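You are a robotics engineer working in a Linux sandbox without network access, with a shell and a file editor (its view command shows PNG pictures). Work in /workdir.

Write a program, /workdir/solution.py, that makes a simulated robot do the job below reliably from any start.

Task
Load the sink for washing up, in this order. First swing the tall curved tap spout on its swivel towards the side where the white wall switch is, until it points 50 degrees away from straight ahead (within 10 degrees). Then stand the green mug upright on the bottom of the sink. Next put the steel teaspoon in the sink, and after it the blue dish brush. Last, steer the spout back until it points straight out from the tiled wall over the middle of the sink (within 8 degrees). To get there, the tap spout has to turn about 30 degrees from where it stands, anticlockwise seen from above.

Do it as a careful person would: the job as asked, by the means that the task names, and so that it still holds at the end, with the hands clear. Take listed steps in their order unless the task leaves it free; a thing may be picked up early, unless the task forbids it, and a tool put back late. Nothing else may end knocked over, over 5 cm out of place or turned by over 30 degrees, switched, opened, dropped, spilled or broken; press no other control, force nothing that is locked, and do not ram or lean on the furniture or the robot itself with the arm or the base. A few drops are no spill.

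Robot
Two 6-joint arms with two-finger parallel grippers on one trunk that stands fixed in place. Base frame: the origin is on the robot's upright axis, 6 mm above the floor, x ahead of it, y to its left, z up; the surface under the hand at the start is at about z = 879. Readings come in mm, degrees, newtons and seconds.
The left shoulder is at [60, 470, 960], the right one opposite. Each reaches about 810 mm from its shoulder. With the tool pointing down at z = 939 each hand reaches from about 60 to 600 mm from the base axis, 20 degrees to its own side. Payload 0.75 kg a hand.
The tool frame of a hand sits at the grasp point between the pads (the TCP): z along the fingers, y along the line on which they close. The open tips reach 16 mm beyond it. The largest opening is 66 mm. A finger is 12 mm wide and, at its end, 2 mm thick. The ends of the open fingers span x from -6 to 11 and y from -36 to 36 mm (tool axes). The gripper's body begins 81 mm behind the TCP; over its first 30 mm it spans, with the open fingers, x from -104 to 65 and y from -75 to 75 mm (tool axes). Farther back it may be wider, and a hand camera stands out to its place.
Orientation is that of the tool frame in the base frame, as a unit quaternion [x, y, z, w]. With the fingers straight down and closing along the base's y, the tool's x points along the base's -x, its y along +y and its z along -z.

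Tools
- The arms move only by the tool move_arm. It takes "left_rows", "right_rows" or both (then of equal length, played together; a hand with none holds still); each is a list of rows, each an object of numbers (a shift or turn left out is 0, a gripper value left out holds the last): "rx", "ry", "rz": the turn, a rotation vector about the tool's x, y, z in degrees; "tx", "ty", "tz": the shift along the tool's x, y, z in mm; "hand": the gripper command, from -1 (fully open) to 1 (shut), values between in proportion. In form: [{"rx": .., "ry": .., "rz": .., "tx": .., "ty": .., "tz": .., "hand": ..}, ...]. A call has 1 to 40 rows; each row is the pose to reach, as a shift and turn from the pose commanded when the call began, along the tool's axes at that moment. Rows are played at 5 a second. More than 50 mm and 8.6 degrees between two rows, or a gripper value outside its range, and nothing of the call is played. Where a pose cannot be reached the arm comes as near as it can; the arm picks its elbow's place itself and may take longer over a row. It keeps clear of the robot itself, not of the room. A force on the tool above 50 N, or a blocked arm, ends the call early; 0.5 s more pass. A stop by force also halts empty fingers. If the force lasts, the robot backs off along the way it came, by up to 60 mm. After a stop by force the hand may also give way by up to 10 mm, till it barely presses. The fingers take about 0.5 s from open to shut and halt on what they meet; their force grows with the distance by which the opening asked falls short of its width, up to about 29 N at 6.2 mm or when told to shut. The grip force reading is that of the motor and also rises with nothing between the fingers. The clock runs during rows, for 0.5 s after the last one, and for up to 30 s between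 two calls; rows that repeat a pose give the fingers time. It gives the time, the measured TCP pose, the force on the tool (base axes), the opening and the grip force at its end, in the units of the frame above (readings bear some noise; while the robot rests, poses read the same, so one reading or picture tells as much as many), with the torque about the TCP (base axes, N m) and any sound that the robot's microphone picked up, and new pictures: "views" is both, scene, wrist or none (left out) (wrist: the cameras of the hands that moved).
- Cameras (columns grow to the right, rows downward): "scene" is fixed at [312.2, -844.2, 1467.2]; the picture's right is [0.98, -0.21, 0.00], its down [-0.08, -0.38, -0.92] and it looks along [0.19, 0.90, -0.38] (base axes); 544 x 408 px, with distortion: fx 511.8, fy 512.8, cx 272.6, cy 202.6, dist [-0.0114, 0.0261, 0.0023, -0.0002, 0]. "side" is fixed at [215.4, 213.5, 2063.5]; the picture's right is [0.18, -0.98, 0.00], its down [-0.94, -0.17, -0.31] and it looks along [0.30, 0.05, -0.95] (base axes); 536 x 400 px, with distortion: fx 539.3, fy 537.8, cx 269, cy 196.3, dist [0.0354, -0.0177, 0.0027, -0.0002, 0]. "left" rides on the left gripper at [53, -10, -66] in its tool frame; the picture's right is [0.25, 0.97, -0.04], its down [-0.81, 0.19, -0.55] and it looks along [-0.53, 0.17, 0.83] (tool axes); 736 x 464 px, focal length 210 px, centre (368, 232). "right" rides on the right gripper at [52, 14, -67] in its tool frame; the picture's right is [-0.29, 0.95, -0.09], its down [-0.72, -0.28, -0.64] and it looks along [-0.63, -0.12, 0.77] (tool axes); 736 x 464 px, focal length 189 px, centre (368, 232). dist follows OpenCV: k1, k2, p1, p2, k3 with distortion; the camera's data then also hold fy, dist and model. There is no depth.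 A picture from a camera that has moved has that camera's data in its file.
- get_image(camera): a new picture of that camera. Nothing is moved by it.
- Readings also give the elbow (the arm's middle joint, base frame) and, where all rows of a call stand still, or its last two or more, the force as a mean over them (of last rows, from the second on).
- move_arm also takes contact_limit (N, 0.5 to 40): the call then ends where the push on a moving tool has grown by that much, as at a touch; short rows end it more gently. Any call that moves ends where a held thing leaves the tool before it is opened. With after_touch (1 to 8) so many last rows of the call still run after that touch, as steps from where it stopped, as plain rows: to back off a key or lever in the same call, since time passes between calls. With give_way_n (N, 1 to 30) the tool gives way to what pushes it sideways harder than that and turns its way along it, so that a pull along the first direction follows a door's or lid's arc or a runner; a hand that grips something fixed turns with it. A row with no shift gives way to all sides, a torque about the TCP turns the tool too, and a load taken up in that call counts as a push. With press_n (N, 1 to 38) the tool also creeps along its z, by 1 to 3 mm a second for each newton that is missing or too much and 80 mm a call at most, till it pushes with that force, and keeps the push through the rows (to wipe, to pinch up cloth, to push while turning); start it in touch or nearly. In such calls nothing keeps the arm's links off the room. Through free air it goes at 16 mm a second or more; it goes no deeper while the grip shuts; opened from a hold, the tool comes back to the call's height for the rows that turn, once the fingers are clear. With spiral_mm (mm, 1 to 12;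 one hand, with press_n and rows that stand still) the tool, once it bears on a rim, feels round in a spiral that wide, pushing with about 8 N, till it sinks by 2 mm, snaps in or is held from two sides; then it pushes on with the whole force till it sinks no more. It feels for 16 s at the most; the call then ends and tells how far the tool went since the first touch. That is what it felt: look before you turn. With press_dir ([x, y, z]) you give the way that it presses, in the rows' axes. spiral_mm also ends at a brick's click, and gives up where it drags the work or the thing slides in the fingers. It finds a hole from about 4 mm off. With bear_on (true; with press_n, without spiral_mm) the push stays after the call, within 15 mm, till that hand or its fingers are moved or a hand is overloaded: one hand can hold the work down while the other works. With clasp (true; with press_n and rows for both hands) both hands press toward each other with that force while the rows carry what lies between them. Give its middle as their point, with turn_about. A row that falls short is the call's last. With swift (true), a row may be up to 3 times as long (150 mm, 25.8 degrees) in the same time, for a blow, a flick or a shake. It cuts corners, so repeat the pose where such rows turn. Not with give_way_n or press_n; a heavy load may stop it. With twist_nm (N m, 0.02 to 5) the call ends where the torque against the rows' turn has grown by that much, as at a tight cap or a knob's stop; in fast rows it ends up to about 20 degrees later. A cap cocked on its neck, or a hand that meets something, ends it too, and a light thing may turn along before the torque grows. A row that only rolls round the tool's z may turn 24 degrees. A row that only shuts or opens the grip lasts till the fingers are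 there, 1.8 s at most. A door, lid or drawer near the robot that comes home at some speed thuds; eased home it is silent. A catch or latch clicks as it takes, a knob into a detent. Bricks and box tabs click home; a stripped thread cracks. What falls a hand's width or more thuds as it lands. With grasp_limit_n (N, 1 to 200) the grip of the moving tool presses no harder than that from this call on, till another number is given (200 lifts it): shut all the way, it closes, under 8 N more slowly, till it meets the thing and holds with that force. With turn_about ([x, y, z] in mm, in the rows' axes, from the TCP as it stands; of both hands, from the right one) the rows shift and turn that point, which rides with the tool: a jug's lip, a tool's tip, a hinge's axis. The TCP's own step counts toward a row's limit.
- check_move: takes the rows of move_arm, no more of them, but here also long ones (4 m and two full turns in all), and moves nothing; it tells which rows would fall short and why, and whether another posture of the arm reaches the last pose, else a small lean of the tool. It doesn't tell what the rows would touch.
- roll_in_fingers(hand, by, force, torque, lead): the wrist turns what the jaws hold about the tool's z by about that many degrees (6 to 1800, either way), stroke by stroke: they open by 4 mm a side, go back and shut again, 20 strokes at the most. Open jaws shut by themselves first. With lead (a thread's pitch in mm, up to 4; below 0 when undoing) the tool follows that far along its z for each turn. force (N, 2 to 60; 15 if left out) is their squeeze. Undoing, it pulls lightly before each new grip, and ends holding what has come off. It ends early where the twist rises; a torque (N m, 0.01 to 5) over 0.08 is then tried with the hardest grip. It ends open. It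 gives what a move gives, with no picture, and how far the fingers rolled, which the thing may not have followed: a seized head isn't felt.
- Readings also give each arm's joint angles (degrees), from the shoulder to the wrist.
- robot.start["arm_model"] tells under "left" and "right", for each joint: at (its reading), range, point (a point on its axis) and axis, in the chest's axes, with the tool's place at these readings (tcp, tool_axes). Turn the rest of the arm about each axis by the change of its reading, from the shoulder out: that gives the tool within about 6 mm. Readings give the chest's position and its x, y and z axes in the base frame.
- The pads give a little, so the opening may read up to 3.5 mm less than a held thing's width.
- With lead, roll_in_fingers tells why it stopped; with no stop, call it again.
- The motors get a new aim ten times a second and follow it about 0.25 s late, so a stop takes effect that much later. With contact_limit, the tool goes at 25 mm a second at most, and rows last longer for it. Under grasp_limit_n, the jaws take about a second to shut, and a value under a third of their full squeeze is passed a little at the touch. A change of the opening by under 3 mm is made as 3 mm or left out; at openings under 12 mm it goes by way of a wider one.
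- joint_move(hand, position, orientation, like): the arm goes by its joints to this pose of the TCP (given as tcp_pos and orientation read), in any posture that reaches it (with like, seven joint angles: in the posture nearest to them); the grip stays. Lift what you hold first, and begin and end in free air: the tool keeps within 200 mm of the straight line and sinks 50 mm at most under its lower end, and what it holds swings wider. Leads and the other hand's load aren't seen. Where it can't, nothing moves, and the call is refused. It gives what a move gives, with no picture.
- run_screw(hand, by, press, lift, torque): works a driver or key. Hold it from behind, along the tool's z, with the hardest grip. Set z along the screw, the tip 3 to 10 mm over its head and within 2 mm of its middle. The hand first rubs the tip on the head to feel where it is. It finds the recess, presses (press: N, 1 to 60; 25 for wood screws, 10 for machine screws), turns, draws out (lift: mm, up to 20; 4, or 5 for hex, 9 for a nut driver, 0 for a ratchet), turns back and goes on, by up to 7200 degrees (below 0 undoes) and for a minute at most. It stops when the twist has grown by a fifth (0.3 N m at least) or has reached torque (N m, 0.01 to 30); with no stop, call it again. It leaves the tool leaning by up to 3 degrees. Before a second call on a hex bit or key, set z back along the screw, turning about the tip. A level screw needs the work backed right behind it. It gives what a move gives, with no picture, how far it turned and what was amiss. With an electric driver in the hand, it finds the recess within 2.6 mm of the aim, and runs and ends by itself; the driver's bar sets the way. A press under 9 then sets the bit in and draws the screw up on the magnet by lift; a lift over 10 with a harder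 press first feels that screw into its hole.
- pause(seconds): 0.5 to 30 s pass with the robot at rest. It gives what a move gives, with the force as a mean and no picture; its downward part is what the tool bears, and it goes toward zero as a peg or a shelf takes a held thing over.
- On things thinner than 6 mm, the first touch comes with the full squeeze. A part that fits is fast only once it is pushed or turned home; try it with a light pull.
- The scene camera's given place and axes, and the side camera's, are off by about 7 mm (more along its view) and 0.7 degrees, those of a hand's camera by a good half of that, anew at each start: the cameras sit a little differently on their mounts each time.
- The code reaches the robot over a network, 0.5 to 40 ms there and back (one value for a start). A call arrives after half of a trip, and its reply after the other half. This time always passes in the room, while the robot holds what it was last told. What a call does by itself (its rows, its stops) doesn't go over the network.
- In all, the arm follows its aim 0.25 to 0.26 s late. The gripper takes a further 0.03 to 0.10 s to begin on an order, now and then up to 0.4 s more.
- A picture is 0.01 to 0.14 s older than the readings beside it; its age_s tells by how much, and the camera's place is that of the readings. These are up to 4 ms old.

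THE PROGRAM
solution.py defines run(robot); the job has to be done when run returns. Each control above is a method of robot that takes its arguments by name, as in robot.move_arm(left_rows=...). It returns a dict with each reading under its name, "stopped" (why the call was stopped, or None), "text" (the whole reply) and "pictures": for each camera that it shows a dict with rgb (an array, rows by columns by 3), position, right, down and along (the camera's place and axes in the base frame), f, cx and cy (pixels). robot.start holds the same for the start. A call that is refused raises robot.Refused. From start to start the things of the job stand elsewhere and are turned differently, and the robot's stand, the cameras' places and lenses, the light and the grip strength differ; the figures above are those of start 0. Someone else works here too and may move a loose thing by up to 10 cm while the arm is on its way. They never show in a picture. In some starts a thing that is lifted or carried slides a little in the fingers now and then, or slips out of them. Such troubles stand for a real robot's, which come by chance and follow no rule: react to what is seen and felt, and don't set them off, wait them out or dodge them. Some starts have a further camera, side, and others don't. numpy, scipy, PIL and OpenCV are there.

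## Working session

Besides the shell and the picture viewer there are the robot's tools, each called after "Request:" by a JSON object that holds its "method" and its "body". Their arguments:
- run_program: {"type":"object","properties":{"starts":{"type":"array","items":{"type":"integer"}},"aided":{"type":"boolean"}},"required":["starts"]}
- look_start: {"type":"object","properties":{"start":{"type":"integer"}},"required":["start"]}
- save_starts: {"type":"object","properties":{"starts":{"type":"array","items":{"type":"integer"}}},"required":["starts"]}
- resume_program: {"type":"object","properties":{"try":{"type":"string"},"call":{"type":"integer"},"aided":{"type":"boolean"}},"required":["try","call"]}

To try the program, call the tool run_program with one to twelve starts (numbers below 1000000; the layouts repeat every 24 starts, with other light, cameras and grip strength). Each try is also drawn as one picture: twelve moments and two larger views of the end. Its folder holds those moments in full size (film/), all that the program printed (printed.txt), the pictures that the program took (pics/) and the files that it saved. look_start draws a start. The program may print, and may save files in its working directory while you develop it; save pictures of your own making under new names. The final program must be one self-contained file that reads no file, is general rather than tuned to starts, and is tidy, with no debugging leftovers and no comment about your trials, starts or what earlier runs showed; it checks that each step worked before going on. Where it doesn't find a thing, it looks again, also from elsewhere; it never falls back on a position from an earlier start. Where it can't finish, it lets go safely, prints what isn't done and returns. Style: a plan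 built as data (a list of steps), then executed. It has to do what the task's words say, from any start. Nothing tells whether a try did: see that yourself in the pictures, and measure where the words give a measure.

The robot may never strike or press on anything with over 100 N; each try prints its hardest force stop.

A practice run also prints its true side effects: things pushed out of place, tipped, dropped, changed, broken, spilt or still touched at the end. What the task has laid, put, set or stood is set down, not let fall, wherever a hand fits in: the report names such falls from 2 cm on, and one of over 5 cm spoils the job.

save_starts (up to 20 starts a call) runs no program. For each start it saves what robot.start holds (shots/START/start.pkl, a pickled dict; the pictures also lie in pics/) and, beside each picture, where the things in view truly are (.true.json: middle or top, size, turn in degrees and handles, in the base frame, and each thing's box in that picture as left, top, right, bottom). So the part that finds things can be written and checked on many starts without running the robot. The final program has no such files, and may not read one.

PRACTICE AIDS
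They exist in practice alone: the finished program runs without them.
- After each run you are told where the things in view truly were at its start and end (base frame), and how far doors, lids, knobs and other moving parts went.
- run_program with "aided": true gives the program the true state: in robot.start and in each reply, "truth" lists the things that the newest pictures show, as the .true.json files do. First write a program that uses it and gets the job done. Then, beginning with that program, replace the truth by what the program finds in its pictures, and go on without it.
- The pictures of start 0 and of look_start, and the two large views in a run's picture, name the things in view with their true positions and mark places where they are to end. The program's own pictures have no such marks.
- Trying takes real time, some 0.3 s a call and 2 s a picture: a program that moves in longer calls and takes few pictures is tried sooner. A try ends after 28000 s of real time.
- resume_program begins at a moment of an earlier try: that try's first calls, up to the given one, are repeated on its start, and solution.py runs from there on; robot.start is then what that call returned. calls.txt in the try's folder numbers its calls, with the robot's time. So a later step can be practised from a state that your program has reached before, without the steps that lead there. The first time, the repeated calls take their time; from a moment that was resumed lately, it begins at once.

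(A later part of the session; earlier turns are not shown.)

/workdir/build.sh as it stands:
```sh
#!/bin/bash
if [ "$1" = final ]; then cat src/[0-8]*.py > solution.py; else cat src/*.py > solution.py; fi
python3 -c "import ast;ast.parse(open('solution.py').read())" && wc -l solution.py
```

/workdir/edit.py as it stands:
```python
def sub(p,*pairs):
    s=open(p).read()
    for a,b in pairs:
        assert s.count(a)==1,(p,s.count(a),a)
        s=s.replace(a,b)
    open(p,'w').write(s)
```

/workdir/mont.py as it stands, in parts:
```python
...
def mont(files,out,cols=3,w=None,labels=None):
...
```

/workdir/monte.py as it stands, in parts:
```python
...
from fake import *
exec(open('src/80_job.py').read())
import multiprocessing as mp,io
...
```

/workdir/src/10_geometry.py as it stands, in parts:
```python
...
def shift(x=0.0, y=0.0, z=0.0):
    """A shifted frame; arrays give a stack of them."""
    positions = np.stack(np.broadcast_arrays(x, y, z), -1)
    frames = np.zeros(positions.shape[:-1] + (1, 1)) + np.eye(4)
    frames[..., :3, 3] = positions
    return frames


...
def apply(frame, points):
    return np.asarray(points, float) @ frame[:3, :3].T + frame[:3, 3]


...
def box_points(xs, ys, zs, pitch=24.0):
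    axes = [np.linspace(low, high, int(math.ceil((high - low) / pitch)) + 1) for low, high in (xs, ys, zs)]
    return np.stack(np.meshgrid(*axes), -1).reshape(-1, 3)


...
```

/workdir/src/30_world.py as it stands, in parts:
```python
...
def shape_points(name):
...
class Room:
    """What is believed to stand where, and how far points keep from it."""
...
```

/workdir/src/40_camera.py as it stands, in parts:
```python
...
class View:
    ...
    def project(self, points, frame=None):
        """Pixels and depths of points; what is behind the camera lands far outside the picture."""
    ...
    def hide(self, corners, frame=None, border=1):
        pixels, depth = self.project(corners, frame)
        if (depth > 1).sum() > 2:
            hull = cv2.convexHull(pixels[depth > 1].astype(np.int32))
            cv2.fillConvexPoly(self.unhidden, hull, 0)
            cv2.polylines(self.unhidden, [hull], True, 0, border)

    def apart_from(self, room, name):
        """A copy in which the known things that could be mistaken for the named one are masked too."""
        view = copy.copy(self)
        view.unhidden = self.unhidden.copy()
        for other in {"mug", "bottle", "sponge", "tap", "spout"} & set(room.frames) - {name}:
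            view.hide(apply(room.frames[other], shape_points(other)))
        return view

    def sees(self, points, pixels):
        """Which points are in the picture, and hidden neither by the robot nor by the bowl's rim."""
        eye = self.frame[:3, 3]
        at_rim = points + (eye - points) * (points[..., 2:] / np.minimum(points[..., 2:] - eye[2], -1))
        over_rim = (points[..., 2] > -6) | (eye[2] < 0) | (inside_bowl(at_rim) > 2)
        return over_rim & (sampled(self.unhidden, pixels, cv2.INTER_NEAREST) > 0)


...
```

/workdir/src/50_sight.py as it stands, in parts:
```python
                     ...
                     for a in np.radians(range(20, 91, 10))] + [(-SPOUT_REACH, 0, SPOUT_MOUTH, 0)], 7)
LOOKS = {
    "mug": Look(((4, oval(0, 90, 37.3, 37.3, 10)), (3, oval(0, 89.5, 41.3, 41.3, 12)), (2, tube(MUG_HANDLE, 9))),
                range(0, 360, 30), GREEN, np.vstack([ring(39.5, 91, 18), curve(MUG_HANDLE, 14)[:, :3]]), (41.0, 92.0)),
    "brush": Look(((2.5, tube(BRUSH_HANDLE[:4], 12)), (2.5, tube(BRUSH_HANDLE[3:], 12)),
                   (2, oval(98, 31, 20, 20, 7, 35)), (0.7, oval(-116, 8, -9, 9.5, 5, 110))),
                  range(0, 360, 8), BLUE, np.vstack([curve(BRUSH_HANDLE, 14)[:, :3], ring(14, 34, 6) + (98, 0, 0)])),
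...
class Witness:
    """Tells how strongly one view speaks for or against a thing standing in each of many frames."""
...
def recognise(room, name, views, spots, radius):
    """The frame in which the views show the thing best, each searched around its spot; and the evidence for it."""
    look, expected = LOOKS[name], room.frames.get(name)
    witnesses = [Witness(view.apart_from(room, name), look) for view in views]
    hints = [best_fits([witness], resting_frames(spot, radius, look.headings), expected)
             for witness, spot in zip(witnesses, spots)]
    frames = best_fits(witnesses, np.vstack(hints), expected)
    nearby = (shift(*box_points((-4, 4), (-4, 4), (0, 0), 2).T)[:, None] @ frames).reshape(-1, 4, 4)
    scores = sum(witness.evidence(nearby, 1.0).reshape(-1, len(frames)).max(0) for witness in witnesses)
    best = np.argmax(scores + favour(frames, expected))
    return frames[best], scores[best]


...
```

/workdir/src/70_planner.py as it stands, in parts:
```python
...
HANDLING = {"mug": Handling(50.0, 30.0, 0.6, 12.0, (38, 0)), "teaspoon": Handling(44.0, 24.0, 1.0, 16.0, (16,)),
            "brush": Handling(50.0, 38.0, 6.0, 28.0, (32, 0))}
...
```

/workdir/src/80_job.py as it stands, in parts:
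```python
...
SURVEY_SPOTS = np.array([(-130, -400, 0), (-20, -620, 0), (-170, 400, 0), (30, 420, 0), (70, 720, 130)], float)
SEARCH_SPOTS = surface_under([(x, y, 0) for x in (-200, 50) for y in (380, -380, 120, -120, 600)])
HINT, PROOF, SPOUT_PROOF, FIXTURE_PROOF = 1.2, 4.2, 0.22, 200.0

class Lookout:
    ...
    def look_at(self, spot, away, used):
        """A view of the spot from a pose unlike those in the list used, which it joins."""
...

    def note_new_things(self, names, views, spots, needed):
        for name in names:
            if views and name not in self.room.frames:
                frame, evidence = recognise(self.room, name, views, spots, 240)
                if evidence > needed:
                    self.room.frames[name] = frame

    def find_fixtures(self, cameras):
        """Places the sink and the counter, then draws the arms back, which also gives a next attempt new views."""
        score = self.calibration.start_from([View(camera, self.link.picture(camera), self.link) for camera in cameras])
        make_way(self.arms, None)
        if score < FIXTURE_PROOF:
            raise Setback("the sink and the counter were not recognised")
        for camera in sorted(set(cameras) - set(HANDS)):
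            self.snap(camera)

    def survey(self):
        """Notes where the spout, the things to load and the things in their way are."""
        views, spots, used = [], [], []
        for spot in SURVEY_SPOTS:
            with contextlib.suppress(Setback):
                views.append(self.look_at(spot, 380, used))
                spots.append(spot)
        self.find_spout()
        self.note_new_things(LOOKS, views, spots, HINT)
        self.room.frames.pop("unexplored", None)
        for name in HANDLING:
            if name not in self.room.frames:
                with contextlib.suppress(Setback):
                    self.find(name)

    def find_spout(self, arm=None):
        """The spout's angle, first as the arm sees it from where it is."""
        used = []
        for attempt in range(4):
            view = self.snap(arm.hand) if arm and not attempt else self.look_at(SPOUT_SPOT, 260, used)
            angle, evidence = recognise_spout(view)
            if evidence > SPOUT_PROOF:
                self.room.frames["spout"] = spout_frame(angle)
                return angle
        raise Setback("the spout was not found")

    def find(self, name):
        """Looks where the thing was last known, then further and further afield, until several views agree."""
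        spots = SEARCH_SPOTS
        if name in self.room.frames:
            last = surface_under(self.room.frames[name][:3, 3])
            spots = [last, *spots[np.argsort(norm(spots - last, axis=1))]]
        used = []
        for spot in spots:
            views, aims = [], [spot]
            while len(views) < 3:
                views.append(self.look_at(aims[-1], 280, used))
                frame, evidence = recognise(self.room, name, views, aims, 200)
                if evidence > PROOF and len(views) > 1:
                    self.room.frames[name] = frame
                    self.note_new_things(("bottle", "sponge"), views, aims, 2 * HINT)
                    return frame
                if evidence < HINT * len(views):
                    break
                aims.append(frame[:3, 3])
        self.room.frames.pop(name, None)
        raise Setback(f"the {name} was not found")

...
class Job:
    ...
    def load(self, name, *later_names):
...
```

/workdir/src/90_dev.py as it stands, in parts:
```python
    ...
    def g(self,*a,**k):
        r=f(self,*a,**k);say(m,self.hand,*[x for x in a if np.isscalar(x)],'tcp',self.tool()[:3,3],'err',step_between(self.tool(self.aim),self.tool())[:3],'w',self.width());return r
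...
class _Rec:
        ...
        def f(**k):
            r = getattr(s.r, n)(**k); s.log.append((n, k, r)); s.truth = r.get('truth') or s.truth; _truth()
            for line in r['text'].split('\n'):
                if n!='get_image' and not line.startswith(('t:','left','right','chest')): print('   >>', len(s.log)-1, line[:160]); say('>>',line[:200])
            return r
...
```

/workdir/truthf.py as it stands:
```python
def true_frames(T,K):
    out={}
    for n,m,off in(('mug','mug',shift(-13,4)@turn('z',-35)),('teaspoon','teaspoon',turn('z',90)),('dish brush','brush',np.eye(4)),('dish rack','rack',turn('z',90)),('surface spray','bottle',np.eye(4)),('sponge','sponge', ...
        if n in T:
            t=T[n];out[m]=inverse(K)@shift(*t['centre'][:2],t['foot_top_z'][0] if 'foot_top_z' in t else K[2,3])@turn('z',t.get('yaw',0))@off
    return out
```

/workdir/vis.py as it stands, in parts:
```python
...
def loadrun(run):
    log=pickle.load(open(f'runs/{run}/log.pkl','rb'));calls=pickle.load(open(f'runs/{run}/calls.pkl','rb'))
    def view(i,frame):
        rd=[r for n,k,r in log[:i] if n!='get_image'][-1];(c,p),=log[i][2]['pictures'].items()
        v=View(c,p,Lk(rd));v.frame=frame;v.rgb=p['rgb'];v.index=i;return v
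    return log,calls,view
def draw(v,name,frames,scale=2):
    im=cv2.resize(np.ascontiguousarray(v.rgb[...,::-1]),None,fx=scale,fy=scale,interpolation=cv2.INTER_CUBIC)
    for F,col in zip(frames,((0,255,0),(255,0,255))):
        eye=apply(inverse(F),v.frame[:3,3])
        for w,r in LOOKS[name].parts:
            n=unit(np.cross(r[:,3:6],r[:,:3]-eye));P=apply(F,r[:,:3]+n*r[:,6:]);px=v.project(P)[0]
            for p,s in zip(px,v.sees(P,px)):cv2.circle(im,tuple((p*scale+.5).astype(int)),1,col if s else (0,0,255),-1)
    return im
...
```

```bash
cd /workdir; head -30 runs/017_start84/dbg.txt | cut -c1-160; python3 - <<'E'
import pickle
log=pickle.load(open('runs/017_start84/log.pkl','rb'));last=None
for i,(n,k,r) in enumerate(log):
    for t in r.get('truth') or []:
        if t['name']=='surface spray' and (t['centre'],t['yaw'])!=last:last=(t['centre'],t['yaw']);print(i,last)
E
```

```text
26 t46 see spout 20.0 ev 0.67 true 20.0
26 t46 see mug ['r12:813', 'r14:915', 'l18:301', 'l20:264', 'l22:443'] (-263,375,0|-104) ev 4.6 err [-0.7  1.1  0.   0.4] 2.9s
26 t46 see brush ['r12:353', 'r14:331', 'l18:731', 'l20:829', 'l22:990'] (-110,-301,0|-6) ev 3.7 err [ 6.3 -1.9  0.  -0.5] 3.9s
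26 t46 see rack ['r12:507', 'r14:355', 'l18:1126', 'l20:1241', 'l22:1393'] (-67,-722,0|-180) ev 4.8 err [ -1.1   1.7   0.  179.9] 3.4s
26 t46 see bottle ['r12:837', 'r14:942', 'l18:304', 'l20:260', 'l22:435'] (-285,401,0|93) ev 1.9 err [-384.3 -273.8    0.  -125.3] 3.8s
26 t46 see sponge ['r12:410', 'r14:273', 'l18:1009', 'l20:1133', 'l22:1290'] (-188,-618,0|89) ev 1.5 err [   68.2 -1127.      0.     95.7] 1.6s
26 t46 see teaspoon ['r12:580', 'r14:423', 'l18:1228', 'l20:1351', 'l22:1503'] (-125,-839,0|15) ev 2.8 err [   -5.1 -1294.1     0.     30.5] 6.9s
28 t68 see spout 19.5 ev 0.59 true 20.0
30 t71 open_to right 0 tcp [ 63.4 -65.  237.7] err [ 0.2 -0.2  2.5] w 19.4
32 t77 open_to right 66.0 tcp [ 120.2 -143.8  238.1] err [ 0.3 -0.8  2.9] w 65.5
35 t80 see spout 50.5 ev 0.57 true 49.8
37 t85 see mug ['r37:258'] (-264,374,0|-104) ev 1.7 err [-1.  -0.5  0.  -0.4] 0.5s
41 t98 see mug ['r37:259', 'l41:324'] (-264,374,0|-104) ev 1.8 err [-0.9 -0.4  0.  -0.2] 1.0s
43 t104 see mug ['l43:337'] (-265,372,0|-104) ev 0.7 err [-1.9 -2.4  0.  -0.2] 0.5s
46 t114 see mug ['l46:348'] (-65,652,0|22) ev 0.6 err [197.4 277.2   0.  126. ] 0.5s
50 t123 see mug ['r50:330'] (-180,-75,0|-114) ev 0.2 err [  82.3 -449.5    0.   -10.5] 0.5s
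54 t134 see mug ['l54:215'] (-49,512,0|158) ev 0.2 err [213.5 137.7   0.  -98.3] 0.5s
56 t142 see mug ['l56:247'] (-44,500,0|35) ev 0.2 err [219.2 126.    0.  138.9] 0.5s
60 t154 see mug ['r60:420'] (93,263,0|25) ev 0.2 err [ 355.4 -111.1    0.   128.8] 0.5s
62 t163 see mug ['r62:474'] (-7,-169,-170|27) ev 0.3 err [ 255.7 -543.3 -170.   130.5] 0.5s
64 t169 see mug ['r64:459'] (-76,14,-170|28) ev 0.2 err [ 186.9 -360.7 -170.   131.6] 0.6s
67 t179 see mug ['r67:441'] (-138,-189,-170|118) ev 0.2 err [ 125.1 -563.6 -170.  -138.4] 0.5s
69 t186 see mug ['r69:304'] (89,-521,0|3) ev 0.3 err [ 351.8 -894.9    0.   106.7] 0.5s
71 t192 see mug ['r71:255'] (-263,370,0|109) ev 1.3 err [  -0.7   -3.9    0.  -146.8] 0.5s
75 t203 see mug ['r71:255', 'l75:324'] (-263,370,0|109) ev 1.3 err [  -0.7   -3.9    0.  -146.8] 1.5s
79 t212 see mug ['r79:294'] (-198,-504,0|-63) ev 0.4 err [  65.1 -878.7    0.    41. ] 0.4s
81 t220 see mug ['r81:331'] (-235,242,0|56) ev 0.4 err [  27.8 -132.1    0.   159.9] 0.4s
83 t224 see mug ['r83:304'] (-226,31,0|-88) ev 0.1 err [  37.2 -343.8    0.    15.5] 0.5s
87 t234 see mug ['l87:342'] (-271,417,0|62) ev 0.1 err [ -8.3  42.1   0.  165.5] 0.5s
89 t240 see mug ['l89:285'] (48,266,0|-58) ev 0.2 err [ 310.8 -108.8    0.    46.1] 0.7s
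0 ([634.0, 546.0, 1013.0], -135.0)
196 ([642.0, 546.0, 1015.0], -135.0)
198 ([634.0, 546.0, 1013.0], -135.0)
267 ([641.0, 545.0, 1014.0], -134.0)
269 ([634.0, 545.0, 1013.0], -134.0)
```

```bash
cd /workdir; cat > t.py <<'E'
from vis import *
ims=[];lab=[]
for run in sys.argv[1:]:
    log,calls,view=loadrun(run);c=calls[0]
    for i,fr in c['views'][2:]:
        v=view(i,fr);im=np.ascontiguousarray(v.rgb[...,::-1])
        for n,F in c['F'].items():
            if n in LOOKS:
                for p in v.project(apply(F,shape_points(n)))[0]:cv2.circle(im,tuple(p.astype(int)),1,(0,255,0),-1)
        ims.append(im);lab.append(f'{run}:{i}');print(i,fr[:3,3],fr[:3,2])
mont(ims,'v/m.jpg',3,w=1900,labels=lab)
E
python3 t.py 017_start84 017_start85
```

```text
18 [-295.8  340.3  297.2] [ 0.3  0.6 -0.7]
20 [-194.6  491.9  226.5] [ 0.9 -0.2 -0.2]
22 [-159.4  622.4  352.9] [ 0.3  0.7 -0.6]
18 [-279.6  307.5  302.1] [ 0.2  0.6 -0.8]
21 [-139.3  601.   229.7] [ 0.3 -0.8 -0.5]
24 [-148.4  591.5  366.7] [ 0.3  0.7 -0.7]
```

View /workdir/v/m.jpg

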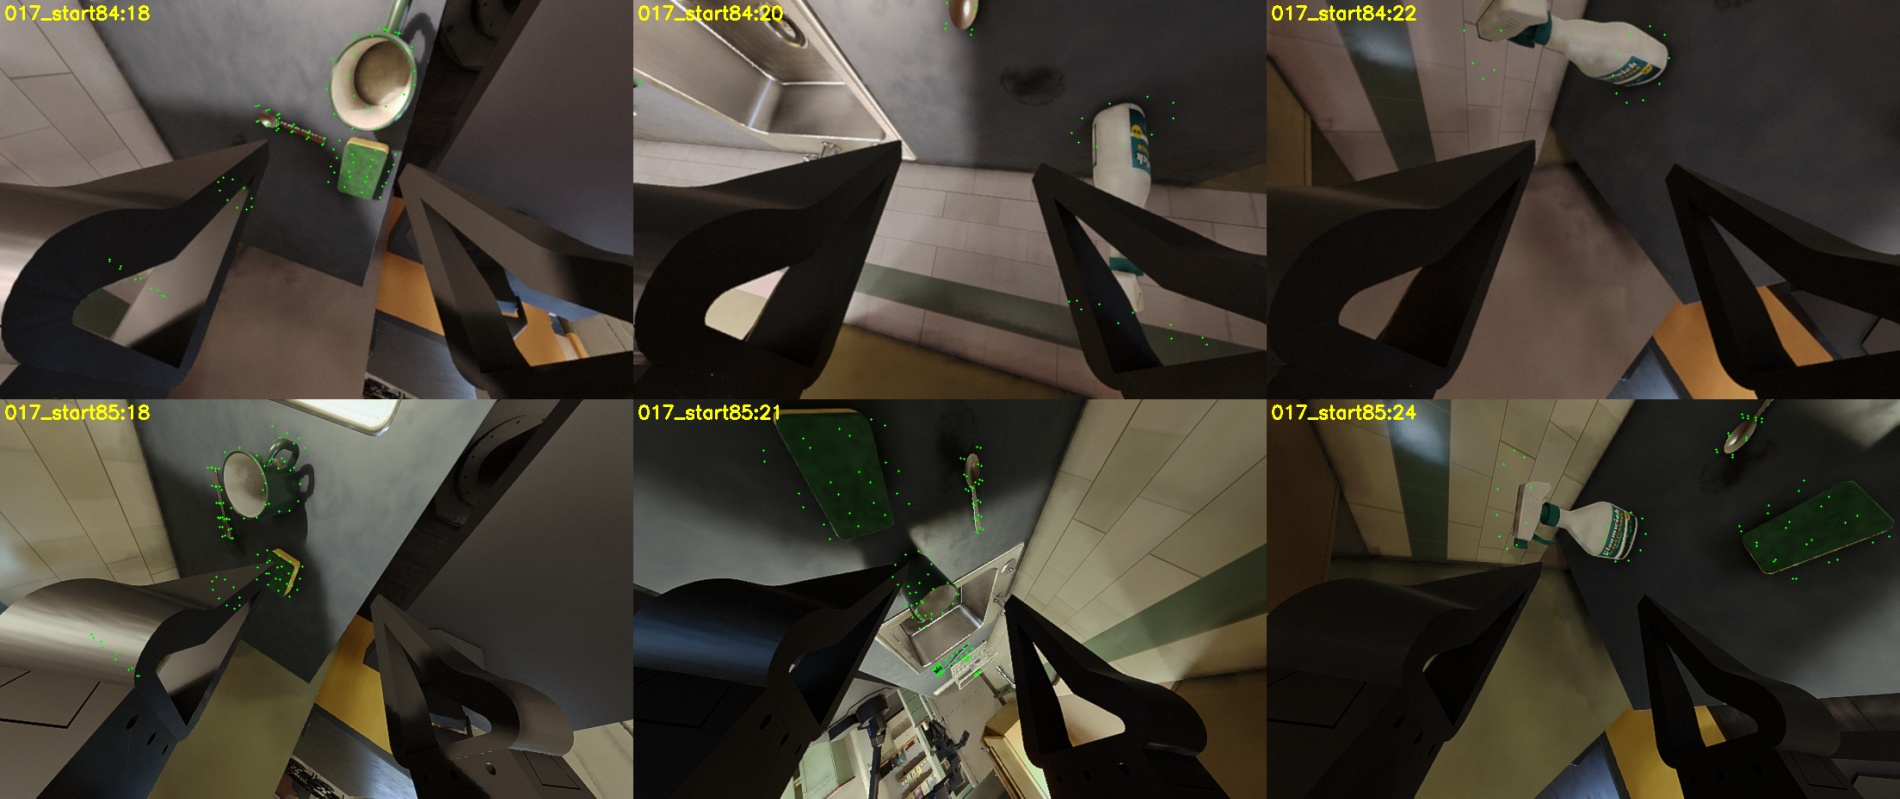

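```bash
cd /workdir && python3 - <<'E'
from edit import sub
s=open('src/80_job.py').read()
old=s[s.index('    def note_new_things'):s.index('    def find_fixtures')]
old2=s[s.index('    def survey(self)'):s.index('    def find_spout')]
sub('src/80_job.py',(old,''),(old2,'''    def survey(self):
        """Notes where the spout, the things to load and those in their way are; each round adds new views."""
        self.find_spout()
        frames, views, spots, used = self.room.frames, [], [], []
        for _ in range(3):
            missing = [name for name in LOOKS if name not in frames]
            if not missing:
                break
            for spot in SURVEY_SPOTS:
                views.append(self.look_at(spot, 380, used))
                spots.append(spot)
            for name in missing:
                frame, evidence = recognise(self.room, name, views, spots, 240)
                if evidence > LIKELY:
                    frames[name] = frame
        frames.pop("unexplored", None)
        for name in HANDLING:
            if name not in frames:
                self.find(name)

'''),
('''                    self.note_new_things(("bottle", "sponge"), views, aims, 2 * HINT)\n''',''),
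("HINT, PROOF, SPOUT_PROOF, FIXTURE_PROOF = 1.2, 4.2, 0.22, 200.0","# How much evidence it takes to look closer at a thing, to reckon with it, and to reach for it.\nHINT, LIKELY, PROOF = 1.2, 3.0, 4.2\nSPOUT_PROOF, FIXTURE_PROOF = 0.22, 200.0"))
s=open('src/40_camera.py').read()
old=s[s.index('    def apart_from'):s.index('    def sees')]
sub('src/40_camera.py',(old,'''    def without(self, things):
        """A copy in which the things, given as frames by name, are masked too."""
        view = copy.copy(self)
        view.unhidden = self.unhidden.copy()
        for name, frame in things.items():
            view.hide(apply(frame, shape_points(name)))
        return view

'''))
sub('src/50_sight.py',('''    witnesses = [Witness(view.apart_from(room, name), look) for view in views]
''','''    plainer = itertools.takewhile(lambda other: other != name, ["tap", "spout", *LOOKS])
    masked = {other: room.frames[other] for other in plainer if other in room.frames}
    witnesses = [Witness(view.without(masked), look) for view in views]
'''),("LOOKS = {\n","# Plainest first: each thing is masked in the search for those after it.\nLOOKS = {\n"))
E
sed -i "s/if name in room.frames and norm.*del room.frames\[name\]/room.frames={n:f for n,f in room.frames.items() if n not in c['F'] or norm(f[:2,3]-c['F'][n][:2,3])<130}/" redo2.py
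./build.sh; export OMP_NUM_THREADS=1; python3 redo2.py '01[67]*' teaspoon survey;  python3 redo2.py '01[67]*' mug survey find2 glance; python3 redo2.py '01[67]*' rack survey; python3 redo2.py '01[67]*' bottle survey; python3 redo2.py '01[67]*' sponge survey
```

```text
1524 solution.py
teaspoon survey 17 missed 0 err [1.9 4.4 6.2] true [2.3 4.3 6.8] false [2.1 2.9 3.4]
 weakest true [16.  75.  23.   6.2 -1.4  2.3] [17.  84.  22.   1.7 -0.5  3.9] [17.  66.  23.   0.8  1.2  4.6]
 top false [ 16.   74.   22.    3.4 -82.1 258.2   0. ] [  17.    86.    23.     3.  -148.5  265.8    0. ] [  17.    84.    22.     2.9 -125.2 -812.7    0. ]
mug survey 17 missed 0 err [3.4 5.4 7.4] true [3.6 4.  5.7] false [0.4 1.5 2. ]
 weakest true [16.  79.  23.   4.4  2.6  3.6] [16.  83.  23.   3.4  1.9  3.8] [16.  82.  23.   7.4  0.9  4.2]
 top false [ 17.   66.   23.    2.  136.2 712.7   0. ] [ 16.   76.   22.    1.8 100.3 741.1   0. ] [ 16.   82.   23.    1.2 125.6 731.4   0. ]
mug find2 31 missed 0 err [1.9 3.6 7.6] true [4.4 7.4 8.9] false [0.2 0.4 1.3]
 weakest true [16.  82.  86.   7.6 -2.8  4.4] [ 17.   84.  241.    3.1   9.4   7. ] [ 17.   84.  205.    3.1  -8.3   7. ]
 top false [  16.    83.    42.     1.3 -184.2  499.3    0. ] [  16.    82.    66.     0.6 -129.6  239.7 -170. ] [  16.    81.    73.     0.5 -277.6  477.9    0. ]
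mug glance 94 missed 0 err [2.1 3.8 5.5] true [1.2 2.1 3.4] false [0.2 0.7 1.2]
 weakest true [16.  79.  49.   3.8 -3.6  1.2] [17.  77.  83.   0.7 -1.3  1.8] [17.  66.  49.   3.6 -0.8  1.9]
 top false [  16.    73.    71.     1.2 -301.3   10.2    0. ] [  16.    77.    44.     1.   -78.3  205.1 -170. ] [  16.    73.    74.     0.9 -297.1   14.7    0. ]
rack survey 17 missed 0 err [3.3 7.8 8.5] true [2.7 4.1 4.9] false [1.3 2.2 2.7]
 weakest true [16.  72.  22.   8.5  0.4  2.7] [16.  79.  23.   3.3 -0.2  3.9] [ 16.   81.   26.    2.8 179.4   4.2]
 top false [  17.    78.    24.     2.7  -59.5 -521.5    0. ] [  17.    84.    22.     2.3  -59.6 -512.2    0. ] [  16.    74.    22.     2.2  -49.8 -532.9    0. ]
bottle survey 16 missed 1 err [4.1 7.5 8.9] true [1.5 3.5 4.8] false [0.4 1.9 2.2]
 weakest true [  16.    74.    22.     6.5 -177.7    1.5] [ 17.   77.   23.    7.4 178.9   3.3] [  16.    80.    22.     4.1 -177.9    3.8]
 top false [  16.    81.    26.     2.2 -139.9  721.3    0. ] [  17.    84.    22.     1.9 -285.   401.1    0. ] [  16.    76.    22.     1.9 -123.6  708.     0. ]
sponge survey 17 missed 0 err [ 4.9  7.6 11.6] true [2.8 3.4 5.8] false [0.8 1.5 1.6]
 weakest true [ 16.   75.   23.   11.6 117.1   2.8] [ 16.   74.   22.    5.5 106.9   3.3] [17.  84.  22.   6.  89.   3.4]
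 top false [  16.    77.    23.     1.6  150.  -729.8    0. ] [ 17.   78.   24.    1.6  -9.9 237.8   0. ] [  17.    84.    22.     1.5 -187.8 -617.8    0. ]
```

```bash
cd /workdir; cat > t.py <<'E'
from vis import *
import fake
ims=[];lab=[];_rf=resting_frames
for run in sys.argv[1:]:
    log,calls,view=loadrun(run);c=[c for c in calls if c['name']=='teaspoon'][0];F=c['F']['teaspoon']
    room=Room();room.frames={n:f for n,f in c['frames'].items() if n not in c['F'] or norm(f[:2,3]-c['F'][n][:2,3])<130};V=[view(*x) for x in c['views']]
    def rf(*a):G=_rf(*a);return G[norm(G[:,:2,3]-F[:2,3],axis=1)>150]
    fake.resting_frames=rf;g,e=recognise(room,'teaspoon',V,c['spots'],240);L=LOOKS['teaspoon']
    G=shift(*box_points((-4,4),(-4,4),(0,0),2).T)@g
    for v in V:
        w=Witness(v.without({k:f for k,f in room.frames.items() if k in LOOKS}),L);E=w.evidence(G,1.0);b=G[[E.argmax()]];o=[]
        for p in L.parts:w.look=L._replace(parts=(p,));o.append(w.evidence(b,1.0)[0])
        print(run,v.index,round(E.max(),1),np.array(o))
        if E.max()>.6:
            p=v.project(g[:3,3])[0]*3;im=draw(v,'teaspoon',[F,b[0]],3);ims.append(cv2.getRectSubPix(im,(400,400),tuple(p.tolist())));lab.append(f'{run[-2:]}:{v.index}')
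mont(ims,'v/m.jpg',4,labels=lab)
E
python3 t.py 016_start74 017_start86
```

```text
016_start74 12 0.0 [0. 0. 0. 0. 0. 0. 0. 0.]
016_start74 14 1.0 [ 0.3  0.   0.2  0.5  0.5 -0.  -0.2 -0.4]
016_start74 18 0.9 [ 0.   0.   0.   1.1  0.7 -0.5  0.  -0.5]
016_start74 20 1.6 [ 0.   0.   0.   0.7  1.1  0.   0.  -0.2]
016_start74 22 0.0 [0. 0. 0. 0. 0. 0. 0. 0.]
017_start86 12 0.4 [0.3 0.1 0.  0.  0.  0.  0.  0. ]
017_start86 14 0.5 [ 0.1  0.   0.   0.3  0.5  0.  -0.4  0. ]
017_start86 18 2.2 [ 0.1  0.  -0.3  1.3  1.   0.1  0.   0. ]
017_start86 21 -0.1 [-0.3 -0.8 -0.3  0.8  0.6 -0.1  0.   0. ]
017_start86 23 0.0 [0. 0. 0. 0. 0. 0. 0. 0.]
```

View /workdir/v/m.jpg

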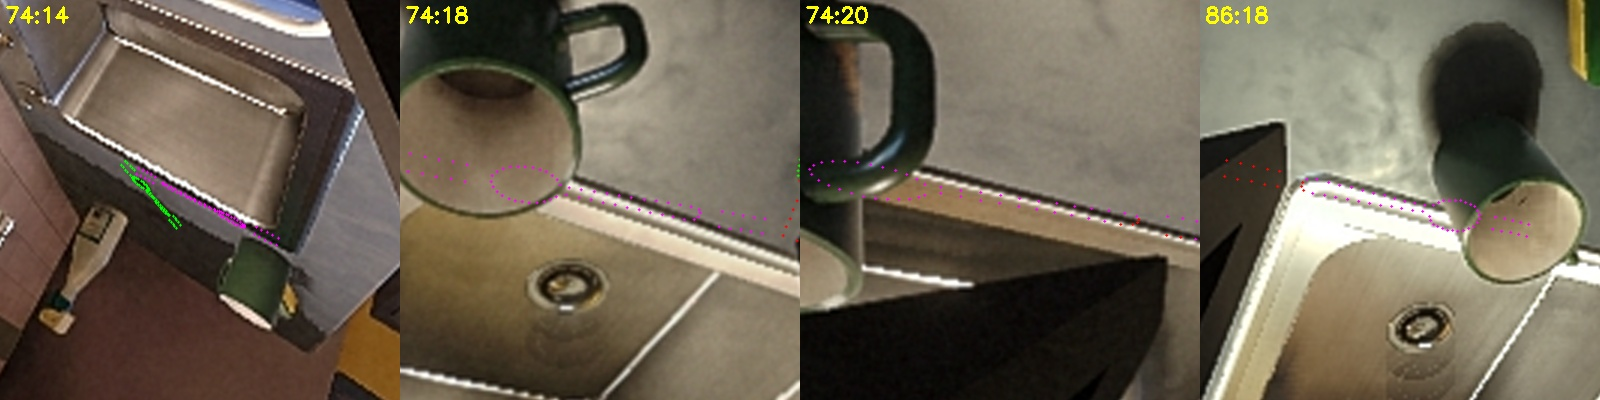

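Request:
{"method": "run_program", "body": {"starts": [84,87,88,89,90,91,92,93,94,95], "aided": true}}

```text
start 84: the program ran to its end; ended at 494 s after 220 calls; force stops 0; side effects: none; picture: runs/018_start84/film.png
truly, at the start (base frame, mm): tap spout middle [779.0, -143.0, 1150.0], turned to 20.0 degrees (shut 0.0, open 60.0); mug middle [313.0, 191.0, 924.0], turned -62.0 degrees; sink bowl inside top [616.0, -136.0, 708.0], turned -83.0 degrees; teaspoon middle [443.0, 302.0, 882.0], turned -99.0 degrees; dish brush middle [536.0, -447.0, 898.0], turned 1.0 degrees; sponge middle [301.0, 339.0, 894.0]; surface spray trigger middle [660.0, 572.0, 1103.0], turned to -0.0 degrees (shut 0.0, open 20.0); surface spray middle [634.0, 546.0, 1013.0], turned -135.0 degrees
truly, at the end (base frame, mm): tap spout middle [772.0, -119.0, 1150.0], turned to 0.8 degrees (shut 0.0, open 60.0); mug middle [543.0, -283.0, 754.0], turned 177.0 degrees; sink bowl inside top [616.0, -136.0, 708.0], turned -83.0 degrees; teaspoon middle [570.0, -69.0, 711.0], turned 128.0 degrees; dish brush middle [590.0, -192.0, 728.0], turned -26.0 degrees; sponge middle [301.0, 339.0, 894.0]; surface spray middle [634.0, 546.0, 1013.0], turned -135.0 degrees; surface spray trigger middle [660.0, 572.0, 1103.0], turned to -0.0 degrees (shut 0.0, open 20.0)
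truly, parts that move: tap spout turns from 0 (shut) to 60 (open) degrees: 20 at the start, 0.8 to 48.6 on the way, 0.8 at the end; surface spray trigger turns from 0 (shut) to 20 (open) degrees: -0 at the start, -0 to -0 on the way, -0 at the end; sink light switch slides from 0 (shut) to 10 (open) mm: 10 at the start, 10 to 10 on the way, 10 at the end; tap lever turns from 0 (shut) to 40 (open) degrees: 0 at the start, 0 to 0 on the way, 0 at the end; top sink counter drawer slides from 0 (shut) to 475 (open) mm: 0 at the start, 0 to 0 on the way, 0 at the end; right sink counter sink cupboard door turns from 0 (shut) to 94 (open) degrees: 0 at the start, 0 to 0 on the way, 0 at the end
   >> 126 stopped in row 7 (left hand): the held thing left the tool; the commanded pose is now the measured one
Setback while trying to put the teaspoon in the sink: the left arm stopped in row 7 (left hand): the held thing left the tool; the commanded pose is now the measured one
All steps are done.

start 87: the program ran to its end; ended at 376 s after 159 calls; force stops 0; side effects: island teaspoon was dropped, not set down; teaspoon was let fall 15 cm into its place; picture: runs/018_start87/film.png
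truly, at the start (base frame, mm): tap spout middle [707.0, -134.0, 1149.0], turned to 20.0 degrees (shut 0.0, open 60.0); mug middle [366.0, 189.0, 923.0], turned -47.0 degrees; sink bowl inside top [544.0, -111.0, 707.0], turned -89.0 degrees; teaspoon middle [594.0, 271.0, 880.0], turned -30.0 degrees; dish brush middle [439.0, -476.0, 897.0], turned -62.0 degrees; sponge middle [298.0, 436.0, 893.0]
truly, at the end (base frame, mm): tap spout middle [701.0, -108.0, 1149.0], turned to 0.4 degrees (shut 0.0, open 60.0); mug middle [507.0, 34.0, 753.0], turned 13.0 degrees; sink bowl inside top [544.0, -111.0, 707.0], turned -89.0 degrees; teaspoon middle [424.0, 24.0, 710.0], turned 5.0 degrees; dish brush middle [569.0, -201.0, 726.0], turned 28.0 degrees; sponge middle [298.0, 436.0, 893.0]
truly, parts that move: tap spout turns from 0 (shut) to 60 (open) degrees: 20 at the start, 0.4 to 48.8 on the way, 0.4 at the end; tap lever turns from 0 (shut) to 40 (open) degrees: 0 at the start, 0 to 0 on the way, 0 at the end; sink light switch slides from 0 (shut) to 10 (open) mm: 10 at the start, 10 to 10 on the way, 10 at the end; surface spray trigger turns from 0 (shut) to 20 (open) degrees: -0 at the start, -0 to -0 on the way, -0 at the end; left sink counter sink cupboard door turns from 0 (shut) to 94 (open) degrees: 0 at the start, 0 to 0 on the way, 0 at the end; right sink counter sink cupboard door turns from 0 (shut) to 94 (open) degrees: 0 at the start, 0 to 0 on the way, 0 at the end
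Setback while trying to put the teaspoon in the sink: the teaspoon is not where it was
   >> 116 heard: thud
   >> 116 stopped in row 7 (right hand): the held thing left the tool; the commanded pose is now the measured one
Setback while trying to put the teaspoon in the sink: the right arm stopped in row 7 (right hand): the held thing left the tool; the commanded pose is now the measured one
The teaspoon is in the sink, where no hand can take it again.
All steps are done.

start 88: the program ran to its end; ended at 344 s after 147 calls; force stops 0; side effects: none; picture: runs/018_start88/film.png
truly, at the start (base frame, mm): tap spout middle [726.0, 336.0, 1155.0], turned to 20.0 degrees (shut 0.0, open 60.0); mug middle [408.0, 713.0, 929.0], turned -48.0 degrees; sink bowl inside top [563.0, 353.0, 712.0], turned -86.0 degrees; teaspoon middle [560.0, 709.0, 886.0], turned -109.0 degrees; dish brush middle [551.0, -19.0, 902.0], turned 62.0 degrees; dishwasher program dial middle [305.0, -367.0, 764.0], turned to 0.0 degrees (shut 0.0, open 240.0)
truly, at the end (base frame, mm): tap spout middle [720.0, 361.0, 1155.0], turned to 1.0 degrees (shut 0.0, open 60.0); mug middle [454.0, 388.0, 759.0], turned 134.0 degrees; sink bowl inside top [563.0, 353.0, 712.0], turned -86.0 degrees; teaspoon middle [605.0, 445.0, 716.0], turned -101.0 degrees; dish brush middle [591.0, 256.0, 732.0], turned 29.0 degrees; dishwasher program dial middle [305.0, -367.0, 764.0], turned to 0.0 degrees (shut 0.0, open 240.0); dish rack middle [674.0, -366.0, 945.0], turned -86.0 degrees
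truly, parts that move: tap spout turns from 0 (shut) to 60 (open) degrees: 20 at the start, 1 to 49.4 on the way, 1 at the end; dishwasher program dial turns from 0 (shut) to 240 (open) degrees: 0 at the start, 0 to 0 on the way, 0 at the end; sink light switch slides from 0 (shut) to 10 (open) mm: 10 at the start, 10 to 10 on the way, 10 at the end; surface spray trigger turns from 0 (shut) to 20 (open) degrees: -0 at the start, -0 to -0 on the way, -0 at the end; tap lever turns from 0 (shut) to 40 (open) degrees: 0 at the start, 0 to 0 on the way, 0 at the end
All steps are done.

start 89: the program ran to its end; ended at 369 s after 175 calls; force stops 0; side effects: none; picture: runs/018_start89/film.png
truly, at the start (base frame, mm): tap spout middle [746.0, -149.0, 1162.0], turned to 20.0 degrees (shut 0.0, open 60.0); mug middle [490.0, 279.0, 936.0], turned 17.0 degrees; sink bowl inside top [585.0, -118.0, 720.0], turned -92.0 degrees; teaspoon middle [638.0, 259.0, 894.0], turned 52.0 degrees; dish brush middle [360.0, -469.0, 910.0], turned 150.0 degrees; sponge middle [364.0, 398.0, 906.0]; surface spray trigger middle [665.0, 694.0, 1115.0], turned to -0.0 degrees (shut 0.0, open 20.0)
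truly, at the end (base frame, mm): tap spout middle [742.0, -123.0, 1162.0], turned to 0.4 degrees (shut 0.0, open 60.0); mug middle [522.0, -29.0, 766.0], turned 34.0 degrees; sink bowl inside top [585.0, -118.0, 720.0], turned -92.0 degrees; teaspoon middle [518.0, -149.0, 724.0], turned 152.0 degrees; dish brush middle [599.0, -235.0, 740.0], turned -145.0 degrees; sponge middle [364.0, 398.0, 906.0]
truly, parts that move: tap spout turns from 0 (shut) to 60 (open) degrees: 20 at the start, 0.4 to 49.2 on the way, 0.4 at the end; surface spray trigger turns from 0 (shut) to 20 (open) degrees: -0 at the start, -0 to -0 on the way, -0 at the end; tap lever turns from 0 (shut) to 40 (open) degrees: 0 at the start, 0 to 0 on the way, 0 at the end; sink light switch slides from 0 (shut) to 10 (open) mm: 10 at the start, 10 to 10 on the way, 10 at the end; right sink counter sink cupboard door turns from 0 (shut) to 94 (open) degrees: 0 at the start, 0 to 0 on the way, 0 at the end; left sink counter sink cupboard door turns from 0 (shut) to 94 (open) degrees: 0 at the start, 0 to 0 on the way, 0 at the end
All steps are done.

start 90: the program ran to its end; ended at 24 s after 30 calls; force stops 0; side effects: none; picture: runs/018_start90/film.png
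truly, at the start (base frame, mm): tap spout middle [697.0, 253.0, 1148.0], turned to 20.0 degrees (shut 0.0, open 60.0); mug middle [312.0, 599.0, 922.0], turned 67.0 degrees; sink bowl inside top [534.0, 272.0, 706.0], turned -87.0 degrees; teaspoon middle [600.0, 732.0, 879.0], turned -113.0 degrees; dish brush middle [577.0, -139.0, 895.0], turned -14.0 degrees; dish rack middle [647.0, -447.0, 938.0], turned -87.0 degrees
truly, at the end (base frame, mm): tap spout middle [697.0, 253.0, 1148.0], turned to 20.0 degrees (shut 0.0, open 60.0); mug middle [312.0, 599.0, 922.0], turned 67.0 degrees; sink bowl inside top [534.0, 272.0, 706.0], turned -87.0 degrees; teaspoon middle [600.0, 732.0, 879.0], turned -113.0 degrees; dish brush middle [577.0, -139.0, 895.0], turned -14.0 degrees; dishwasher program dial middle [268.0, -445.0, 757.0], turned to 0.0 degrees (shut 0.0, open 240.0); dish rack middle [647.0, -447.0, 938.0], turned -87.0 degrees
truly, parts that move: tap spout turns from 0 (shut) to 60 (open) degrees: 20 at the start, 20 to 20 on the way, 20 at the end; dishwasher program dial turns from 0 (shut) to 240 (open) degrees: 0 at the start, 0 to 0 on the way, 0 at the end
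Setback while trying to look over the sink and the counter: no clear way for the left arm
Setback while trying to look over the sink and the counter: no clear way for the left arm
Setback while trying to look over the sink and the counter: no clear way for the left arm
Setback while trying to look over the sink and the counter: no clear way for the left arm
Setback while trying to look over the sink and the counter: no clear way for the left arm
Setback while trying to look over the sink and the counter: no clear way for the left arm
Setback while trying to look over the sink and the counter: no clear way for the left arm
Not done: look over the sink and the counter; swing the spout 50 degrees towards the wall switch; stand the mug in the sink; put the teaspoon in the sink; put the dish brush in the sink; swing the spout back over the middle of the sink

start 91: the program ran to its end; ended at 372 s after 175 calls; force stops 0; side effects: none; picture: runs/018_start91/film.png
truly, at the start (base frame, mm): tap spout middle [751.0, -97.0, 1157.0], turned to 20.0 degrees (shut 0.0, open 60.0); mug middle [611.0, 263.0, 930.0], turned -91.0 degrees; sink bowl inside top [589.0, -71.0, 714.0], turned -90.0 degrees; teaspoon middle [651.0, 393.0, 888.0], turned -81.0 degrees; dish brush middle [408.0, -459.0, 904.0], turned -33.0 degrees; sponge middle [479.0, 404.0, 901.0]; surface spray trigger middle [626.0, 689.0, 1110.0], turned to -0.0 degrees (shut 0.0, open 20.0); surface spray middle [651.0, 663.0, 1019.0], turned -47.0 degrees
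truly, at the end (base frame, mm): tap spout middle [746.0, -70.0, 1157.0], turned to -0.0 degrees (shut 0.0, open 60.0); mug middle [546.0, 66.0, 760.0], turned -73.0 degrees; sink bowl inside top [589.0, -71.0, 714.0], turned -90.0 degrees; teaspoon middle [534.0, -60.0, 718.0], turned 143.0 degrees; dish brush middle [568.0, -187.0, 734.0], turned 11.0 degrees; sponge middle [479.0, 404.0, 901.0]; surface spray trigger middle [626.0, 689.0, 1110.0], turned to -0.0 degrees (shut 0.0, open 20.0); surface spray middle [651.0, 663.0, 1019.0], turned -47.0 degrees; dishwasher program dial middle [290.0, -774.0, 765.0], turned to 0.0 degrees (shut 0.0, open 240.0)
truly, parts that move: tap spout turns from 0 (shut) to 60 (open) degrees: 20 at the start, -0 to 49.2 on the way, -0 at the end; surface spray trigger turns from 0 (shut) to 20 (open) degrees: -0 at the start, -0 to -0 on the way, -0 at the end; dishwasher program dial turns from 0 (shut) to 240 (open) degrees: 0 at the start, 0 to 0 on the way, 0 at the end; tap lever turns from 0 (shut) to 40 (open) degrees: 0 at the start, 0 to 0 on the way, 0 at the end; left sink counter sink cupboard door turns from 0 (shut) to 94 (open) degrees: 0 at the start, 0 to 0 on the way, 0 at the end; second sink counter drawer slides from 0 (shut) to 475 (open) mm: 0 at the start, 0 to 0 on the way, 0 at the end; right sink counter sink cupboard door turns from 0 (shut) to 94 (open) degrees: 0 at the start, 0 to 0 on the way, 0 at the end
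Setback while trying to put the teaspoon in the sink: the teaspoon is not where it was
All steps are done.

start 92: the program ran to its end; ended at 329 s after 151 calls; force stops 0; side effects: none; picture: runs/018_start92/film.png
truly, at the start (base frame, mm): tap spout middle [720.0, -154.0, 1156.0], turned to 20.0 degrees (shut 0.0, open 60.0); mug middle [375.0, 223.0, 930.0], turned 147.0 degrees; sink bowl inside top [561.0, -115.0, 714.0], turned -95.0 degrees; teaspoon middle [586.0, 380.0, 887.0], turned 127.0 degrees; dish brush middle [334.0, -470.0, 904.0], turned -115.0 degrees; sponge middle [496.0, 426.0, 900.0]
truly, at the end (base frame, mm): tap spout middle [717.0, -128.0, 1156.0], turned to 0.4 degrees (shut 0.0, open 60.0); mug middle [497.0, 30.0, 760.0], turned -138.0 degrees; sink bowl inside top [561.0, -115.0, 714.0], turned -95.0 degrees; teaspoon middle [519.0, -84.0, 717.0], turned 141.0 degrees; dish brush middle [555.0, -224.0, 733.0], turned 168.0 degrees; sponge middle [496.0, 426.0, 900.0]
truly, parts that move: tap spout turns from 0 (shut) to 60 (open) degrees: 20 at the start, 0.4 to 49.3 on the way, 0.4 at the end; tap lever turns from 0 (shut) to 40 (open) degrees: 0 at the start, 0 to 0 on the way, 0 at the end; surface spray trigger turns from 0 (shut) to 20 (open) degrees: -0 at the start, -0 to -0 on the way, -0 at the end; left sink counter sink cupboard door turns from 0 (shut) to 94 (open) degrees: 0 at the start, 0 to 0 on the way, 0 at the end; dishwasher program dial turns from 0 (shut) to 240 (open) degrees: 0 at the start, 0 to 0 on the way, 0 at the end; right sink counter sink cupboard door turns from 0 (shut) to 94 (open) degrees: 0 at the start, 0 to 0 on the way, 0 at the end
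All steps are done.

start 93: the program ran to its end; ended at 368 s after 164 calls; force stops 0; side effects: none; picture: runs/018_start93/film.png
truly, at the start (base frame, mm): tap spout middle [703.0, -103.0, 1148.0], turned to 20.0 degrees (shut 0.0, open 60.0); mug middle [413.0, 368.0, 921.0], turned -109.0 degrees; sink bowl inside top [542.0, -70.0, 705.0], turned -93.0 degrees; teaspoon middle [509.0, 248.0, 880.0], turned 20.0 degrees; dish brush middle [482.0, -448.0, 895.0], turned 77.0 degrees; sponge middle [544.0, 481.0, 892.0]
truly, at the end (base frame, mm): tap spout middle [699.0, -77.0, 1148.0], turned to 0.5 degrees (shut 0.0, open 60.0); mug middle [443.0, 71.0, 751.0], turned 149.0 degrees; sink bowl inside top [542.0, -70.0, 705.0], turned -93.0 degrees; teaspoon middle [557.0, -177.0, 709.0], turned -77.0 degrees; dish brush middle [481.0, -62.0, 725.0], turned 54.0 degrees; sponge middle [544.0, 481.0, 892.0]
truly, parts that move: tap spout turns from 0 (shut) to 60 (open) degrees: 20 at the start, 0.5 to 49.4 on the way, 0.5 at the end; tap lever turns from 0 (shut) to 40 (open) degrees: 0 at the start, 0 to 0 on the way, 0 at the end; surface spray trigger turns from 0 (shut) to 20 (open) degrees: -0 at the start, -0 to -0 on the way, -0 at the end; sink light switch slides from 0 (shut) to 10 (open) mm: 10 at the start, 10 to 10 on the way, 10 at the end; left sink counter sink cupboard door turns from 0 (shut) to 94 (open) degrees: 0 at the start, 0 to 0 on the way, 0 at the end; right sink counter sink cupboard door turns from 0 (shut) to 94 (open) degrees: 0 at the start, 0 to 0 on the way, 0 at the end
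All steps are done.

start 94: the program ran to its end; ended at 371 s after 170 calls; force stops 0; side effects: none; picture: runs/018_start94/film.png
truly, at the start (base frame, mm): tap spout middle [714.0, -259.0, 1162.0], turned to 20.0 degrees (shut 0.0, open 60.0); mug middle [339.0, 103.0, 936.0], turned 110.0 degrees; sink bowl inside top [552.0, -233.0, 720.0], turned -90.0 degrees; teaspoon middle [560.0, 102.0, 893.0], turned -90.0 degrees; dish brush middle [351.0, -655.0, 910.0], turned 166.0 degrees; sponge middle [371.0, 275.0, 906.0]; surface spray middle [665.0, 578.0, 1025.0], turned -148.0 degrees; surface spray trigger middle [696.0, 598.0, 1115.0], turned to -0.0 degrees (shut 0.0, open 20.0); top sink counter drawer middle [485.0, 450.0, 762.0], slid to 0.0 (shut 0.0, open 475.0)
truly, at the end (base frame, mm): tap spout middle [709.0, -233.0, 1162.0], turned to 0.3 degrees (shut 0.0, open 60.0); mug middle [605.0, -87.0, 766.0], turned 49.0 degrees; sink bowl inside top [552.0, -233.0, 720.0], turned -90.0 degrees; teaspoon middle [496.0, -189.0, 723.0], turned 168.0 degrees; dish brush middle [583.0, -337.0, 740.0], turned -150.0 degrees; sponge middle [371.0, 275.0, 906.0]; top sink counter drawer middle [485.0, 450.0, 762.0], slid to 0.0 (shut 0.0, open 475.0); surface spray middle [665.0, 578.0, 1025.0], turned -148.0 degrees; surface spray trigger middle [696.0, 598.0, 1115.0], turned to -0.0 degrees (shut 0.0, open 20.0)
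truly, parts that move: tap spout turns from 0 (shut) to 60 (open) degrees: 20 at the start, 0.3 to 48.9 on the way, 0.3 at the end; surface spray trigger turns from 0 (shut) to 20 (open) degrees: -0 at the start, -0 to -0 on the way, -0 at the end; top sink counter drawer slides from 0 (shut) to 475 (open) mm: 0 at the start, 0 to 0 on the way, 0 at the end; tap lever turns from 0 (shut) to 40 (open) degrees: 0 at the start, 0 to 0 on the way, 0 at the end; sink light switch slides from 0 (shut) to 10 (open) mm: 10 at the start, 10 to 10 on the way, 10 at the end; second sink counter drawer slides from 0 (shut) to 475 (open) mm: 0 at the start, 0 to 0 on the way, 0 at the end; left sink counter sink cupboard door turns from 0 (shut) to 94 (open) degrees: 0 at the start, 0 to 0 on the way, 0 at the end
   >> 84 stopped in row 6 (left hand): the held thing left the tool; the commanded pose is now the measured one
Setback while trying to put the teaspoon in the sink: the left arm stopped in row 6 (left hand): the held thing left the tool; the commanded pose is now the measured one
All steps are done.

start 95: the program ran to its end; ended at 619 s after 261 calls; force stops 0; side effects: none; picture: runs/018_start95/film.png
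truly, at the start (base frame, mm): tap spout middle [764.0, -242.0, 1167.0], turned to 20.0 degrees (shut 0.0, open 60.0); mug middle [401.0, 190.0, 940.0], turned -127.0 degrees; sink bowl inside top [606.0, -197.0, 724.0], turned -96.0 degrees; teaspoon middle [613.0, 185.0, 898.0], turned -177.0 degrees; dish brush middle [368.0, -571.0, 914.0], turned -151.0 degrees; sponge middle [558.0, 371.0, 911.0]
truly, at the end (base frame, mm): tap spout middle [762.0, -215.0, 1167.0], turned to 0.6 degrees (shut 0.0, open 60.0); mug middle [545.0, -69.0, 770.0], turned 154.0 degrees; sink bowl inside top [606.0, -197.0, 724.0], turned -96.0 degrees; teaspoon middle [517.0, -288.0, 728.0], turned 123.0 degrees; dish brush middle [652.0, -282.0, 744.0], turned -137.0 degrees; sponge middle [558.0, 371.0, 911.0]
truly, parts that move: tap spout turns from 0 (shut) to 60 (open) degrees: 20 at the start, 0.6 to 49 on the way, 0.6 at the end; tap lever turns from 0 (shut) to 40 (open) degrees: 0 at the start, 0 to 0 on the way, 0 at the end; sink light switch slides from 0 (shut) to 10 (open) mm: 10 at the start, 10 to 10 on the way, 10 at the end; surface spray trigger turns from 0 (shut) to 20 (open) degrees: -0 at the start, -0 to -0 on the way, -0 at the end; left sink counter sink cupboard door turns from 0 (shut) to 94 (open) degrees: 0 at the start, 0 to 0 on the way, 0 at the end
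Setback while trying to stand the mug in the sink: the mug is not where it was
Setback while trying to put the teaspoon in the sink: the teaspoon is not where it was
Setback while trying to put the teaspoon in the sink: the teaspoon is not where it was
Setback while trying to put the teaspoon in the sink: the teaspoon is not where it was
All steps are done.
```

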